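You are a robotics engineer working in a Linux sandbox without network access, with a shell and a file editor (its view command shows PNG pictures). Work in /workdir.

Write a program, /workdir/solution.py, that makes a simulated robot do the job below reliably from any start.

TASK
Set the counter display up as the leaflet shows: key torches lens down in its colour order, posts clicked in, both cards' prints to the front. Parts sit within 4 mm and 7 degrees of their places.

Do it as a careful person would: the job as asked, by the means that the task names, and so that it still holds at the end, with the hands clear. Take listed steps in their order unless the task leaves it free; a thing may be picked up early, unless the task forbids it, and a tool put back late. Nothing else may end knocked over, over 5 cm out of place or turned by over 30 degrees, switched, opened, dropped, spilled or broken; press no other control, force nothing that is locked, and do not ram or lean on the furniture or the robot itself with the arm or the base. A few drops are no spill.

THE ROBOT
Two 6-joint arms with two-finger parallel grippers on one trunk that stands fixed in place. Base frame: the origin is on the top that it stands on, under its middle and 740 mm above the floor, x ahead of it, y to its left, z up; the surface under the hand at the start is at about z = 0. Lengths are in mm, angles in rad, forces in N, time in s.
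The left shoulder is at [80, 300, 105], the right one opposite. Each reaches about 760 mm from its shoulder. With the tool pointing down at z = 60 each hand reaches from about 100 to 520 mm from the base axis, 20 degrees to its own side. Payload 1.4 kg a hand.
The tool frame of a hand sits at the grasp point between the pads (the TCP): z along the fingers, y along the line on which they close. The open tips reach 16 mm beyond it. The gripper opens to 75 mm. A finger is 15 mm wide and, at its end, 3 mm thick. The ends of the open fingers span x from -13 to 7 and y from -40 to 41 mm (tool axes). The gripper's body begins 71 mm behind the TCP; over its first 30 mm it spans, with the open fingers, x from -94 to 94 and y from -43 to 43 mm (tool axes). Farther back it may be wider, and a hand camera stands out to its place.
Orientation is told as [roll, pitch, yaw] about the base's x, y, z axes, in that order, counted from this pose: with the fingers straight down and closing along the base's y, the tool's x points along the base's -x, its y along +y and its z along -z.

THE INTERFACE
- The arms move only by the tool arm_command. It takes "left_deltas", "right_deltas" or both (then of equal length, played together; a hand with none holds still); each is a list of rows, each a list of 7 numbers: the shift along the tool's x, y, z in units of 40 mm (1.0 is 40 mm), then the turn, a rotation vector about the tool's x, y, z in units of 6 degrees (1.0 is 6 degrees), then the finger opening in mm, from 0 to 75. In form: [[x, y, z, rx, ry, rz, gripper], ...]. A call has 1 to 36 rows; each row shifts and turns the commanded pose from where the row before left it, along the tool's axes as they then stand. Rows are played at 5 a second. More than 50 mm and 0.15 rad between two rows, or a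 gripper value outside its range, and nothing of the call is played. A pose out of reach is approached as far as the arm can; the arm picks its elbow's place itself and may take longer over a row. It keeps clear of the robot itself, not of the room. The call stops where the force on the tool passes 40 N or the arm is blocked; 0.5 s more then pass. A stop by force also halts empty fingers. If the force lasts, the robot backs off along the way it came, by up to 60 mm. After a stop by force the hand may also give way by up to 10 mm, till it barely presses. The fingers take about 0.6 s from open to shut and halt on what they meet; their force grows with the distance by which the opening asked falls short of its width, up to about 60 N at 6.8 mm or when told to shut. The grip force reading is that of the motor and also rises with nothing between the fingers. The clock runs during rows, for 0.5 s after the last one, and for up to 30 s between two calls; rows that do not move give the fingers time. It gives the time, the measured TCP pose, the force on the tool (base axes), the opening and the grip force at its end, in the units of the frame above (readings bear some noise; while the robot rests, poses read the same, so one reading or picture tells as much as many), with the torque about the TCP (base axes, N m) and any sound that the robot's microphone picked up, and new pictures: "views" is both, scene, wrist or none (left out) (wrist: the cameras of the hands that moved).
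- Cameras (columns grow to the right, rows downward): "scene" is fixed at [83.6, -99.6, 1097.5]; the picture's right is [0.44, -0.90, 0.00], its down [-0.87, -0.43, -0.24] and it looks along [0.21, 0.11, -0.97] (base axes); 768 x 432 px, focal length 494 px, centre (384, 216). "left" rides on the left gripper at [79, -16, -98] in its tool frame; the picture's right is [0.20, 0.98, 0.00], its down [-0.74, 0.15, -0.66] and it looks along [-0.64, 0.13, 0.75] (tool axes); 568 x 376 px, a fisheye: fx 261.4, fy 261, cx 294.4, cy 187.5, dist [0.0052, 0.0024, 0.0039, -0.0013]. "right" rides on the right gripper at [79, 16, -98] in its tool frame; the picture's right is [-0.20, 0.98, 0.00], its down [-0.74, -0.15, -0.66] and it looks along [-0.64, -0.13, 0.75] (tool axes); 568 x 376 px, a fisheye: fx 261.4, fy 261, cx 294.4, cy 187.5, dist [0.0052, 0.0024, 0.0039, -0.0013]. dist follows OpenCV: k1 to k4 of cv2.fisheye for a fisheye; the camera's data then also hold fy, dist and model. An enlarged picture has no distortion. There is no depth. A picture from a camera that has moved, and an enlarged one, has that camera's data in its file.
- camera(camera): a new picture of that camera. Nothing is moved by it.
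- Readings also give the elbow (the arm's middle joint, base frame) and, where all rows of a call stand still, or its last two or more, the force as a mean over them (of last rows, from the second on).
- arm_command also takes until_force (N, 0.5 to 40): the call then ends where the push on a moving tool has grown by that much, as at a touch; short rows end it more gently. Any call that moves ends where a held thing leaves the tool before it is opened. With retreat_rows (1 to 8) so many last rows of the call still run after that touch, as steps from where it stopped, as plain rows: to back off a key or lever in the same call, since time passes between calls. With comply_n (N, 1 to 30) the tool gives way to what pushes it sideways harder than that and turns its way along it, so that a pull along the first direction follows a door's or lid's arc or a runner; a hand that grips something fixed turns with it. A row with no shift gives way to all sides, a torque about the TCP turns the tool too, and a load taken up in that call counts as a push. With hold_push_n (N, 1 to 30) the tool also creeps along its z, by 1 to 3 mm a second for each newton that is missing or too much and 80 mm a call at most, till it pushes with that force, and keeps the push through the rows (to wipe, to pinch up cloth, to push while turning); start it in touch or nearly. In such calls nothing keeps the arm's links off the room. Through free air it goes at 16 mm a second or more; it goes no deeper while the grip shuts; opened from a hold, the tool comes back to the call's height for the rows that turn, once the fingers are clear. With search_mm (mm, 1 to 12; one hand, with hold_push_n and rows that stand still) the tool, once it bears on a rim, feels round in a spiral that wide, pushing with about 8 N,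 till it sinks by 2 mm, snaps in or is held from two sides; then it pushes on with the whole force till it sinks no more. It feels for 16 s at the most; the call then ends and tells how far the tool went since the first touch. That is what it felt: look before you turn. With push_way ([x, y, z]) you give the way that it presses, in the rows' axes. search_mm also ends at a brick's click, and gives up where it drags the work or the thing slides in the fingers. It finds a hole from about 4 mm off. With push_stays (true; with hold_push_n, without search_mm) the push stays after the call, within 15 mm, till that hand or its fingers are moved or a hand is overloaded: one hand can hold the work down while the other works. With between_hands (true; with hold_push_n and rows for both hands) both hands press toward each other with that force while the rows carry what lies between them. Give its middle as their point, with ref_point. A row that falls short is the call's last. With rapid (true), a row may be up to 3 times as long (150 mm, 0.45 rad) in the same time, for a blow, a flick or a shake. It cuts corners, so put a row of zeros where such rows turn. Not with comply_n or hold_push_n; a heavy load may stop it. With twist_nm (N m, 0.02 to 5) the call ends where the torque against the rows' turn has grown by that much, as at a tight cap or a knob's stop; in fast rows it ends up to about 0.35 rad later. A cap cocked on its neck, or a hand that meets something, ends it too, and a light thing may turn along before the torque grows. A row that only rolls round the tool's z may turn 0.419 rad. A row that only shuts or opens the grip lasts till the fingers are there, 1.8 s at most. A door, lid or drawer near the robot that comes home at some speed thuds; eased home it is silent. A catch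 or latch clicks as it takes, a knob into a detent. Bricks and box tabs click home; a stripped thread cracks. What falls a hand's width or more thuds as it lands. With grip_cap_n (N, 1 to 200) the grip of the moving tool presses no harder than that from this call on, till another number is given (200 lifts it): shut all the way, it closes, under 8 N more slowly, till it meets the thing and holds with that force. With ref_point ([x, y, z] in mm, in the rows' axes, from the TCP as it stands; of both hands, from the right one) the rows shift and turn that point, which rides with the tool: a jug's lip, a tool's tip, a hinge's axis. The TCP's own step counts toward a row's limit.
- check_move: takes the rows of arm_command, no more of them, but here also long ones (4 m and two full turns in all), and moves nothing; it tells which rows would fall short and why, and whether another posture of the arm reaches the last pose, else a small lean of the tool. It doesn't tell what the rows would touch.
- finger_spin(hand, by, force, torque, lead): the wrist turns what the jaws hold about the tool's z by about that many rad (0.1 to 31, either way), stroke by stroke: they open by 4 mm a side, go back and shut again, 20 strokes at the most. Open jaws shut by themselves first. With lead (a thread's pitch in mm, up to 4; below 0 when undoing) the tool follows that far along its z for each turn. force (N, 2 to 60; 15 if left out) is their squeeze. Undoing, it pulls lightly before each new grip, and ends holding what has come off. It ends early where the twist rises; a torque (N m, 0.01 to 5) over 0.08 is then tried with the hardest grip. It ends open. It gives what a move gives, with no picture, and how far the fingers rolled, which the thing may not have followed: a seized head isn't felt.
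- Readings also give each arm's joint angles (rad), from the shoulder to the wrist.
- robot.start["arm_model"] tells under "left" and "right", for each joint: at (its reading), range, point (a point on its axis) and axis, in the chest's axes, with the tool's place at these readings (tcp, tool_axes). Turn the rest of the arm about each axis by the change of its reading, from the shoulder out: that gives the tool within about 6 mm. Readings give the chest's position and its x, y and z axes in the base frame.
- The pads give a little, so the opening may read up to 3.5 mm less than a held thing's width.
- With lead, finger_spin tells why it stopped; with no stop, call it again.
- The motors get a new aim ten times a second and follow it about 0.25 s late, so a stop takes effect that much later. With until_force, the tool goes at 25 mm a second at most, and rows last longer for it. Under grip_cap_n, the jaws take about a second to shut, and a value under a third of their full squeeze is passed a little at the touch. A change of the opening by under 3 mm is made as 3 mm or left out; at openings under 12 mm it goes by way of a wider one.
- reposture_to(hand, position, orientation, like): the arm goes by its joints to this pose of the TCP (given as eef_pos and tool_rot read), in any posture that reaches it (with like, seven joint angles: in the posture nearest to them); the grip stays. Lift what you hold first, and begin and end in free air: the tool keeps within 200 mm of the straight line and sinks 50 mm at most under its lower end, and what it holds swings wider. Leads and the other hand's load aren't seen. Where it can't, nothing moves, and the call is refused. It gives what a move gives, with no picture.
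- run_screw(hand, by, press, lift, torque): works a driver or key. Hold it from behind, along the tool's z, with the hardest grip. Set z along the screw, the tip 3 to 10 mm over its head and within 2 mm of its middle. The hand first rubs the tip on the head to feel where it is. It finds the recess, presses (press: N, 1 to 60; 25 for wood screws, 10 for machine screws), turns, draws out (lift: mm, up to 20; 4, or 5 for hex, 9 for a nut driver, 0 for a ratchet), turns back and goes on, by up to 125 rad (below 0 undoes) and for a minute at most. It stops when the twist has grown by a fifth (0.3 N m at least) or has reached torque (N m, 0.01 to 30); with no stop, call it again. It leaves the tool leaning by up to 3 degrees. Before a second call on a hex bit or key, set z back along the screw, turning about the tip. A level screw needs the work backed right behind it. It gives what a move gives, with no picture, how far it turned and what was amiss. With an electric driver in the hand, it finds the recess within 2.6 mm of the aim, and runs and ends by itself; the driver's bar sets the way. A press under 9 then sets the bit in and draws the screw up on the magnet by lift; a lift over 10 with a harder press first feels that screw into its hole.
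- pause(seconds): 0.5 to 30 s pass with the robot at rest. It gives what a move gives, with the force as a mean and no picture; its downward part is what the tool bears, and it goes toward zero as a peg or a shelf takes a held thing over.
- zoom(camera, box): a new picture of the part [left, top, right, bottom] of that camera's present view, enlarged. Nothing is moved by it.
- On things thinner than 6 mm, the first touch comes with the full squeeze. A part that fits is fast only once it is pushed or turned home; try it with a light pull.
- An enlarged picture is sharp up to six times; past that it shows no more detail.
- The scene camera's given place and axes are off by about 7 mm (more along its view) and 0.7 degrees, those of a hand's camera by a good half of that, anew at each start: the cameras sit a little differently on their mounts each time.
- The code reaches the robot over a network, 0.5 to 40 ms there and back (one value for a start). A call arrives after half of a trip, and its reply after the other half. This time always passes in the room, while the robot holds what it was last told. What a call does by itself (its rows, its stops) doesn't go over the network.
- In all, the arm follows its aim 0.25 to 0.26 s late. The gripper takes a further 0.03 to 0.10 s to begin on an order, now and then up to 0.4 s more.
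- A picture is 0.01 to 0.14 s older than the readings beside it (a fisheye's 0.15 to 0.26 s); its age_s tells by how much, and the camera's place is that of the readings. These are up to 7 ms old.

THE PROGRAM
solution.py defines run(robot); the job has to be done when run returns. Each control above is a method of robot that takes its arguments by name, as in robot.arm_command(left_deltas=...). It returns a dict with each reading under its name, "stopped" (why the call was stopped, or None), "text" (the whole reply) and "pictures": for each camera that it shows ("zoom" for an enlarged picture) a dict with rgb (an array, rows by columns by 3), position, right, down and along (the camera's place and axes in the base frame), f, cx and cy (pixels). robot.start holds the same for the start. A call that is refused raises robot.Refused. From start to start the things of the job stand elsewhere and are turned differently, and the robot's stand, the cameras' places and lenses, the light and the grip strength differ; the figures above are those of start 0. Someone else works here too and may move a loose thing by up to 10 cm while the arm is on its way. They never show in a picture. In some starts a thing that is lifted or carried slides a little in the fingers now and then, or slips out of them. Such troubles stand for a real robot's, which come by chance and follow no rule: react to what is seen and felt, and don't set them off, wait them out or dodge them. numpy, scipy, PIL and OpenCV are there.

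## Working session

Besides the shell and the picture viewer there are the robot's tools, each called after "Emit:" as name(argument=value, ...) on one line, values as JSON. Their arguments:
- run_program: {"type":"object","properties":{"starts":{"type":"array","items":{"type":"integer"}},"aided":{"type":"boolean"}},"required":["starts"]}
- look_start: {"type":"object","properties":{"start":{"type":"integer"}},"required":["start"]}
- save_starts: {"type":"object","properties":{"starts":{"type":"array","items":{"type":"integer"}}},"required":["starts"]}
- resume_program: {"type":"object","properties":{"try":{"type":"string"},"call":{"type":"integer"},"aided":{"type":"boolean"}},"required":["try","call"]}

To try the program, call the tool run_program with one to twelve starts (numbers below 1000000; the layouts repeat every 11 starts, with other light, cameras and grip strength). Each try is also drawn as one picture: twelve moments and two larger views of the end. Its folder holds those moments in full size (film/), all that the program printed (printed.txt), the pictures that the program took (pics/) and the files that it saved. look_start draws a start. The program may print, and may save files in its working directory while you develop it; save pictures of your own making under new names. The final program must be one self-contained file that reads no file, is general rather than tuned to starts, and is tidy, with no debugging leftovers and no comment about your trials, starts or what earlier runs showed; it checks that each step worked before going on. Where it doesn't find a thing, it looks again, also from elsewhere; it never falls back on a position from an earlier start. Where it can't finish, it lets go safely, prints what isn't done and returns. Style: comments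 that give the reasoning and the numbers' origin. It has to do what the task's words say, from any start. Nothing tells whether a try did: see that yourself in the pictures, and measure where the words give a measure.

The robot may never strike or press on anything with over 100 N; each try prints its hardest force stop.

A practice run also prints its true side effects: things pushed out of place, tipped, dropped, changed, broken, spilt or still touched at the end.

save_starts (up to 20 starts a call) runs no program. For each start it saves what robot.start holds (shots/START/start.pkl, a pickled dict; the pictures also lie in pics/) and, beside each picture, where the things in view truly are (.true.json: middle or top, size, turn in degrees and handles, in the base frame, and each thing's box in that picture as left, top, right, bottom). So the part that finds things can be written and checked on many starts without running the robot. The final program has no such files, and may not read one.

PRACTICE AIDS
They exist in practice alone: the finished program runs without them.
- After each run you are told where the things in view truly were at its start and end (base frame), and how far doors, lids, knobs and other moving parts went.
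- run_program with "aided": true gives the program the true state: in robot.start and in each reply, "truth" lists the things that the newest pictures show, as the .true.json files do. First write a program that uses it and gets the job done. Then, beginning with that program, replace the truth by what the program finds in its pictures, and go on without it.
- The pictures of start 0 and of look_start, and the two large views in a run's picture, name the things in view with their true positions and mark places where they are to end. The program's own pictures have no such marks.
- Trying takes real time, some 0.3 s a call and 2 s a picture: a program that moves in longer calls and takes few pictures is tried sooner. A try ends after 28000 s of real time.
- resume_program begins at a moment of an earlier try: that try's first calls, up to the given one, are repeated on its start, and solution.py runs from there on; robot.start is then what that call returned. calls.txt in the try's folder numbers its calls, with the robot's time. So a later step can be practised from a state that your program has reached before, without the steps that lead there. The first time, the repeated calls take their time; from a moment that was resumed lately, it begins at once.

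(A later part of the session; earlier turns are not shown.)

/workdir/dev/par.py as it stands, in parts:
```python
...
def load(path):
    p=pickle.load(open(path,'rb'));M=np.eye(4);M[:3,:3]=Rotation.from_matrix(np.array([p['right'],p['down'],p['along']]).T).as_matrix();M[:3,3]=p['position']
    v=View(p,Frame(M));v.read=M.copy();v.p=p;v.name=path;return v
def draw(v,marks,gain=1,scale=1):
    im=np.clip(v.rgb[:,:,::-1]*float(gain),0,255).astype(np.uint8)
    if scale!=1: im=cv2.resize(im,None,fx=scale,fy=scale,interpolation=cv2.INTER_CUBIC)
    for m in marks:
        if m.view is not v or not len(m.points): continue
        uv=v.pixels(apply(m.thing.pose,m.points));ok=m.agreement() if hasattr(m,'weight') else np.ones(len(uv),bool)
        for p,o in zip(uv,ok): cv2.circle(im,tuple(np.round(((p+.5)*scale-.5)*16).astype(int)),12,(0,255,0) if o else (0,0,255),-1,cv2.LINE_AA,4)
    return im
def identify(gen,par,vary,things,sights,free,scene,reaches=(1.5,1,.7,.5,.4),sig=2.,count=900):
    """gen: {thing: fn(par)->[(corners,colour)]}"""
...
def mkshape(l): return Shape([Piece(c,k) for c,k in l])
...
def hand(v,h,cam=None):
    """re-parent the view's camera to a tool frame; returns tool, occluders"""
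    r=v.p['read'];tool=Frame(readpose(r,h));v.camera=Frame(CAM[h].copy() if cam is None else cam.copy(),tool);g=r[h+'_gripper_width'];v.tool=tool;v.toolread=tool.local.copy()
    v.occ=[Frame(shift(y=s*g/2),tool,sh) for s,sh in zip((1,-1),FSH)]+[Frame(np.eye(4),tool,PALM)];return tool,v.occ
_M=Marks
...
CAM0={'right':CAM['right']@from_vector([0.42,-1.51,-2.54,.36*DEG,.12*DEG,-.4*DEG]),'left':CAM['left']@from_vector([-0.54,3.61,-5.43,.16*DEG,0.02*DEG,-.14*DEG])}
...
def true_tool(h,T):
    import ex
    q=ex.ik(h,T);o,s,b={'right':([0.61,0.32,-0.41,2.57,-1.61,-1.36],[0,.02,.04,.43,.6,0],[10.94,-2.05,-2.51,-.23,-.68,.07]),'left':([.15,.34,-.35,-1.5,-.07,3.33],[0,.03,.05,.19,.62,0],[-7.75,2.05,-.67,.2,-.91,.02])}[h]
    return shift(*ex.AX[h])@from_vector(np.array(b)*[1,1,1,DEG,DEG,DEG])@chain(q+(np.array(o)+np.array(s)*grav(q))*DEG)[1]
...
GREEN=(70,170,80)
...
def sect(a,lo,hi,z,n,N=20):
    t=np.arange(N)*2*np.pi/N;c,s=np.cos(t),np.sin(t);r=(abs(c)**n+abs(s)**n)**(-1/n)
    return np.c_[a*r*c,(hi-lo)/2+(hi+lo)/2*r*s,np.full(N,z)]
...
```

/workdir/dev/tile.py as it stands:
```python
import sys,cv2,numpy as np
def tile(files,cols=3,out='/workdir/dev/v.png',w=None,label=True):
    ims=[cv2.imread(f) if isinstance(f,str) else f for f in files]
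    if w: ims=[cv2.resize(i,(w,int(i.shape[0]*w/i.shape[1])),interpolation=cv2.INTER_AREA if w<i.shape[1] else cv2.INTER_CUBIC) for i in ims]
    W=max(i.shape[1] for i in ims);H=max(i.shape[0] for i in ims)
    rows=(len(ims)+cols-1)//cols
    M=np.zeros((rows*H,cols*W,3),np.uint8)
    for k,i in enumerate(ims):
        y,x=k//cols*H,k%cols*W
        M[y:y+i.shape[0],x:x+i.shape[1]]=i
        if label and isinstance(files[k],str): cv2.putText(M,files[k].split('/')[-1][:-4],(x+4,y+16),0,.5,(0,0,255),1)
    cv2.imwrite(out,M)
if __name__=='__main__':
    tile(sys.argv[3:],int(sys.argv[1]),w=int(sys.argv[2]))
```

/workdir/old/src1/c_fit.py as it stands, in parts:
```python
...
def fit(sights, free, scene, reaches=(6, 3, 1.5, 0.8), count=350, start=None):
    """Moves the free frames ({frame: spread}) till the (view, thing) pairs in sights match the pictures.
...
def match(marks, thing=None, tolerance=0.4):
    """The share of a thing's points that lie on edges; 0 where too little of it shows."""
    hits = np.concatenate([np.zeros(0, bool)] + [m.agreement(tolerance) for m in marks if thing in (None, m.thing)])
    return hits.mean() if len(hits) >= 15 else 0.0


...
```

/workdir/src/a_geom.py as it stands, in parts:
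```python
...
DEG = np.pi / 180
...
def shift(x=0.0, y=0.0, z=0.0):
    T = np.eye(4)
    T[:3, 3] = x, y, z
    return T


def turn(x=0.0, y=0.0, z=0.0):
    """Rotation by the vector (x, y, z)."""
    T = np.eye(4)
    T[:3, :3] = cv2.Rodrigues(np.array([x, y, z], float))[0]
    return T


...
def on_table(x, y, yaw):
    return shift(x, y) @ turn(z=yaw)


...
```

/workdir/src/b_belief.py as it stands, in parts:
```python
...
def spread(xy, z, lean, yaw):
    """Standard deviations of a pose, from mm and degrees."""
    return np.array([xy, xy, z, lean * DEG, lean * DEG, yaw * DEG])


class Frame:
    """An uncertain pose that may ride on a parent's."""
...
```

View /workdir/dev/v.png

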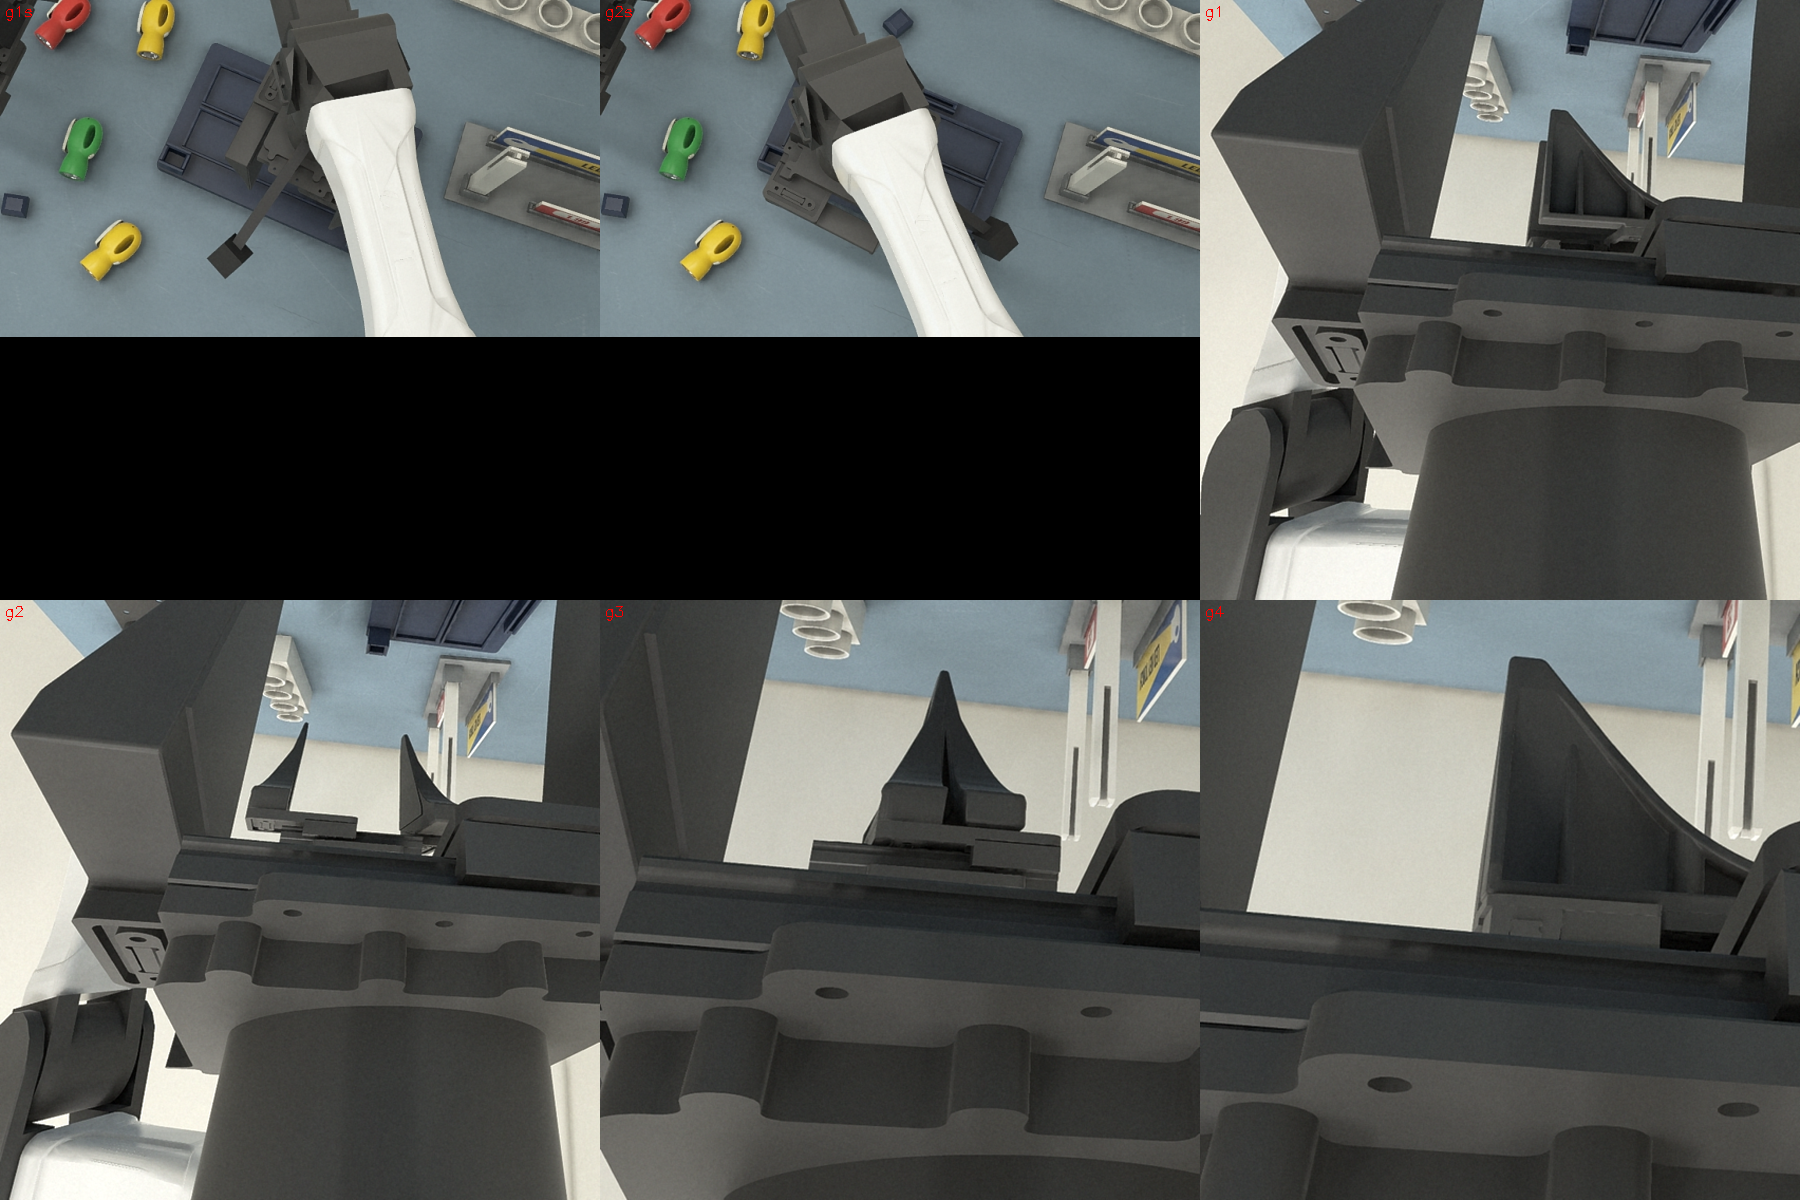

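```bash
cd /workdir; cat dev/id7.py; grep -n "torch\|'t%" runs/005_start0/solution.py runs/007_start0/solution.py | head
```

```text
import sys,glob;sys.path.insert(0,'/workdir/dev')
from par import *
from tile import tile
import par as PP
d='/workdir/runs/005_start0/'
def L(n,h='left'):
    v=load(d+n+'.pkl');hand(v,h,CAM0[h]);v.tool.local=true_tool(h,v.toolread);return v
V={n:L(n) for n in 'torch1 torch2 torch3 torch4'.split()}
t=Frame(lying(262,103,-1*DEG),shape=mkshape(torch_gen(TORCH)))
S=[(v,t) for v in V.values()]
free={v.tool:spread(.7,.7,.1,.1) for v,_ in S};free[t]=np.array([1,3,3,3*DEG,2*DEG,3*DEG])
m=seek(S,free,[]);print(match(m),t.pose)
sv=load(d+'storch.pkl');sv.camera.local[:3,3]+=[-2,1,0]
sv.camera.local[:3,:3]=turn(-.37*DEG,-.43*DEG,.61*DEG)[:3,:3]@sv.camera.local[:3,:3]
m=seek([(sv,t)],{sv.camera:spread(3,3,.1,.1)},[]);S.append((sv,t));free[sv.camera]=spread(2,2,.1,.1)
par,m=identify({t:torch_gen},TORCH,list(TORCH),[],S,free,[],(3,3,2,2,1.7,1.7,1,1,.7,.5),sig=1.5);print(match(m),t.pose)
pickle.dump(par,open('dev/torch.pkl','wb'))
tile([draw(v,m)[90:480,130:500] for v in V.values()],4)
runs/005_start0/solution.py:10:    x.zoom('scene',[262,103,10],50,'storch')
runs/005_start0/solution.py:29:    # left: torches
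runs/005_start0/solution.py:32:    x.pic(L,'l1'); x.zoom(L,[262,103,11],50,'torch1')
runs/005_start0/solution.py:34:    x.pic(L,'l2'); x.zoom(L,[262,103,11],50,'torch2')
runs/005_start0/solution.py:36:    x.pic(L,'l3'); x.zoom(L,[262,103,11],50,'torch3')
runs/005_start0/solution.py:38:    x.pic(L,'l4'); x.zoom(L,[262,103,11],50,'torch4')
runs/007_start0/solution.py:33:    # torch views, the yellow one near the robot
```

```bash
cd /workdir; cat > dev/id8.py <<'E'
import sys,glob;sys.path.insert(0,'/workdir/dev')
from par import *
from tile import tile
import par as PP
class M2(PP.Marks):
    def __init__(s,v,t,scene,o=False,c=350): PP._M.__init__(s,v,t,list(scene)+getattr(v,'occ',[]),True,c)
PP.Marks=M2
def L(n,h='left'):
    v=load('/workdir/runs/'+n+'.pkl');hand(v,h,CAM0[h]);v.tool.local=true_tool(h,v.toolread);return v
TZ=[0,7,14,19,22.5,26,31,38,45,51,56,59.5,62]
P={'nh':2.,'nb':2.2,'L':63,'ka':6.5,'ky0':-17,'ky1':-13,'kz0':24,'kz1':60,'kt':1.5,'lr':9.8,'ks':0.}
for k,(a,lo,hi) in enumerate(zip([12.5,12.4,12,10.6,9.8,10,11,11.5,11.3,10.3,8.3,6,3],[12.5,12.4,12,10.6,10,11.5,12.5,12.5,12.5,12,10.5,7,2],[12.5,12.4,12,10.6,10.5,14,17.5,20,20,18.5,15,11,6])):
    P.update({f'a{k}':a,f'l{k}':lo,f'h{k}':hi})
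def gen(p,col):
    S=[sect(p[f'a{k}'],p[f'a{k}' if k<3 else f'l{k}'],p[f'a{k}' if k<3 else f'h{k}'],z,2 if k<5 else p['nb']) for k,z in enumerate(TZ)]
    L=[(np.vstack(S[:5]),col),(np.vstack(S[4:]+[[0,2,p['L']]]),col)]
    t=np.arange(20)*np.pi/10;c,s=np.cos(t),np.sin(t);r=(abs(c)**3+abs(s)**3)**(-1/3);zc,zh=(p['kz0']+p['kz1'])/2,(p['kz1']-p['kz0'])/2
    K=np.vstack([np.c_[(p['ka']-e)*r*c,y+p['kt']*(r*s)**2*(s>0)*(e>0)+.1*p['ks']*r*s*10,zc+(zh-e)*r*s] for y,e in((p['ky1'],0),(p['ky0'],1.))])
    return L+[(K,WHITE),(np.vstack([np.c_[p['lr']*c,p['lr']*s,0*c+z] for z in(-.05,1)]),(170,170,170))]
YEL=(220,175,40)
def rest(x,y,yaw,roll): return on_table(x,y,yaw*DEG,11.5)@np.array([[0,0,1,0],[0,-1,0,0],[1,0,0,0],[0,0,0,1.]])@turn(z=roll*DEG)@shift(0,-2,-31.5)
for roll in(17,-17):
    V1=[L('005_start0/torch%d'%i) for i in(1,2,3,4)];V2=[L('007_start0/t%02d'%i) for i in range(5)]
    t1=Frame(rest(262,103,11.4,roll),shape=mkshape(gen(P,GREEN)));t2=Frame(rest(186,28,61-77.6,roll),shape=mkshape(gen(P,YEL)))
    S=[(v,t1) for v in V1]+[(v,t2) for v in V2]
    free={v.tool:spread(.7,.7,.1,.1) for v,_ in S}
    for t in(t1,t2): free[t]=np.array([1.5,3,3,5*DEG,3*DEG,8*DEG])
    m=fit(S,free,[],(8,6,4,3,2,1.7));print(match(m))
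    vary=[k for k in P if k not in('l0','l1','l2','h0','h1','h2')]
    par,m=identify({t1:lambda p:gen(p,GREEN),t2:lambda p:gen(p,YEL)},P,vary,[],S,free,[],(3,3,2,2,1.7,1.7,1,1,.7,.5),sig=1.);print(roll,match(m));print(t1.pose,t2.pose)
    pickle.dump(par,open('dev/torch%d.pkl'%roll,'wb'))
    tile([draw(v,m)[90:480,100:500] for v in V1+V2],5,out='dev/v%d.png'%roll)
E
python3 dev/id8.py
```

```text
0.7109424414927261
nh=2.00(1.00) nb=2.36(0.08) L=62.98(0.14) ka=5.60(0.07) ky0=-17.69(0.10) ky1=-12.38(0.12) kz0=22.04(0.09) kz1=58.99(0.12) kt=2.64(0.13) lr=8.93(0.08) ks=-0.44(0.07) a0=12.73(0.07) a1=12.43(0.05) a2=12.05(0.06) a3=10.63(0.61) l3=10.47(0.19) h3=10.59(0.98) a4=9.92(0.20) l4=9.22(0.32) h4=9.85(0.20) a5=9.80(0.32) l5=15.06(0.24) h5=14.85(0.17) a6=10.19(0.29) l6=12.61(0.99) h6=16.93(0.14) a7=11.23(0.31) l7=15.16(0.27) h7=18.18(0.14) a8=10.28(0.47) l8=12.50(0.99) h8=18.11(0.15) a9=10.43(0.36) l9=14.97(0.26) h9=16.87(0.15) a10=8.00(0.27) l10=12.08(0.32) h10=14.55(0.16) a11=6.31(0.19) l11=7.93(0.30) h11=11.24(0.20) a12=2.33(0.43) l12=1.56(0.44) h12=6.72(0.34)
17 0.8383067314365025
[[  0.     0.21   0.98 230.21]
 [  0.27  -0.94   0.2   97.05]
 [  0.96   0.26  -0.06  12.77]
 [  0.     0.     0.     1.  ]] [[  0.12  -0.26   0.96 154.81]
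 [  0.22  -0.93  -0.28  36.75]
 [  0.97   0.25  -0.05  12.51]
 [  0.     0.     0.     1.  ]]
0.7019378652722239
nh=2.00(1.00) nb=2.31(0.08) L=63.03(0.15) ka=5.55(0.08) ky0=-17.76(0.10) ky1=-12.43(0.12) kz0=22.03(0.09) kz1=59.05(0.12) kt=2.61(0.13) lr=8.90(0.09) ks=-0.46(0.07) a0=12.77(0.06) a1=12.40(1.00) a2=12.08(0.05) a3=10.63(0.64) l3=10.50(0.18) h3=10.59(0.98) a4=9.94(0.20) l4=9.21(0.32) h4=9.85(0.20) a5=9.92(0.31) l5=15.38(0.26) h5=14.86(0.17) a6=10.36(0.28) l6=12.58(0.99) h6=16.96(0.14) a7=10.86(0.31) l7=12.55(0.99) h7=18.21(0.15) a8=10.80(0.35) l8=12.53(0.99) h8=18.08(0.16) a9=11.08(0.37) l9=14.98(0.27) h9=16.89(0.15) a10=8.10(0.29) l10=12.46(0.23) h10=14.61(0.16) a11=6.47(0.19) l11=7.82(0.29) h11=11.35(0.21) a12=2.83(0.43) l12=1.80(0.42) h12=6.73(0.37)
-17 0.8354385964912281
[[  0.     0.21   0.98 230.17]
 [  0.27  -0.94   0.2   96.99]
 [  0.96   0.26  -0.06  12.58]
 [  0.     0.     0.     1.  ]] [[  0.12  -0.26   0.96 154.71]
 [  0.22  -0.93  -0.28  36.71]
 [  0.97   0.24  -0.05  12.41]
 [  0.     0.     0.     1.  ]]
```

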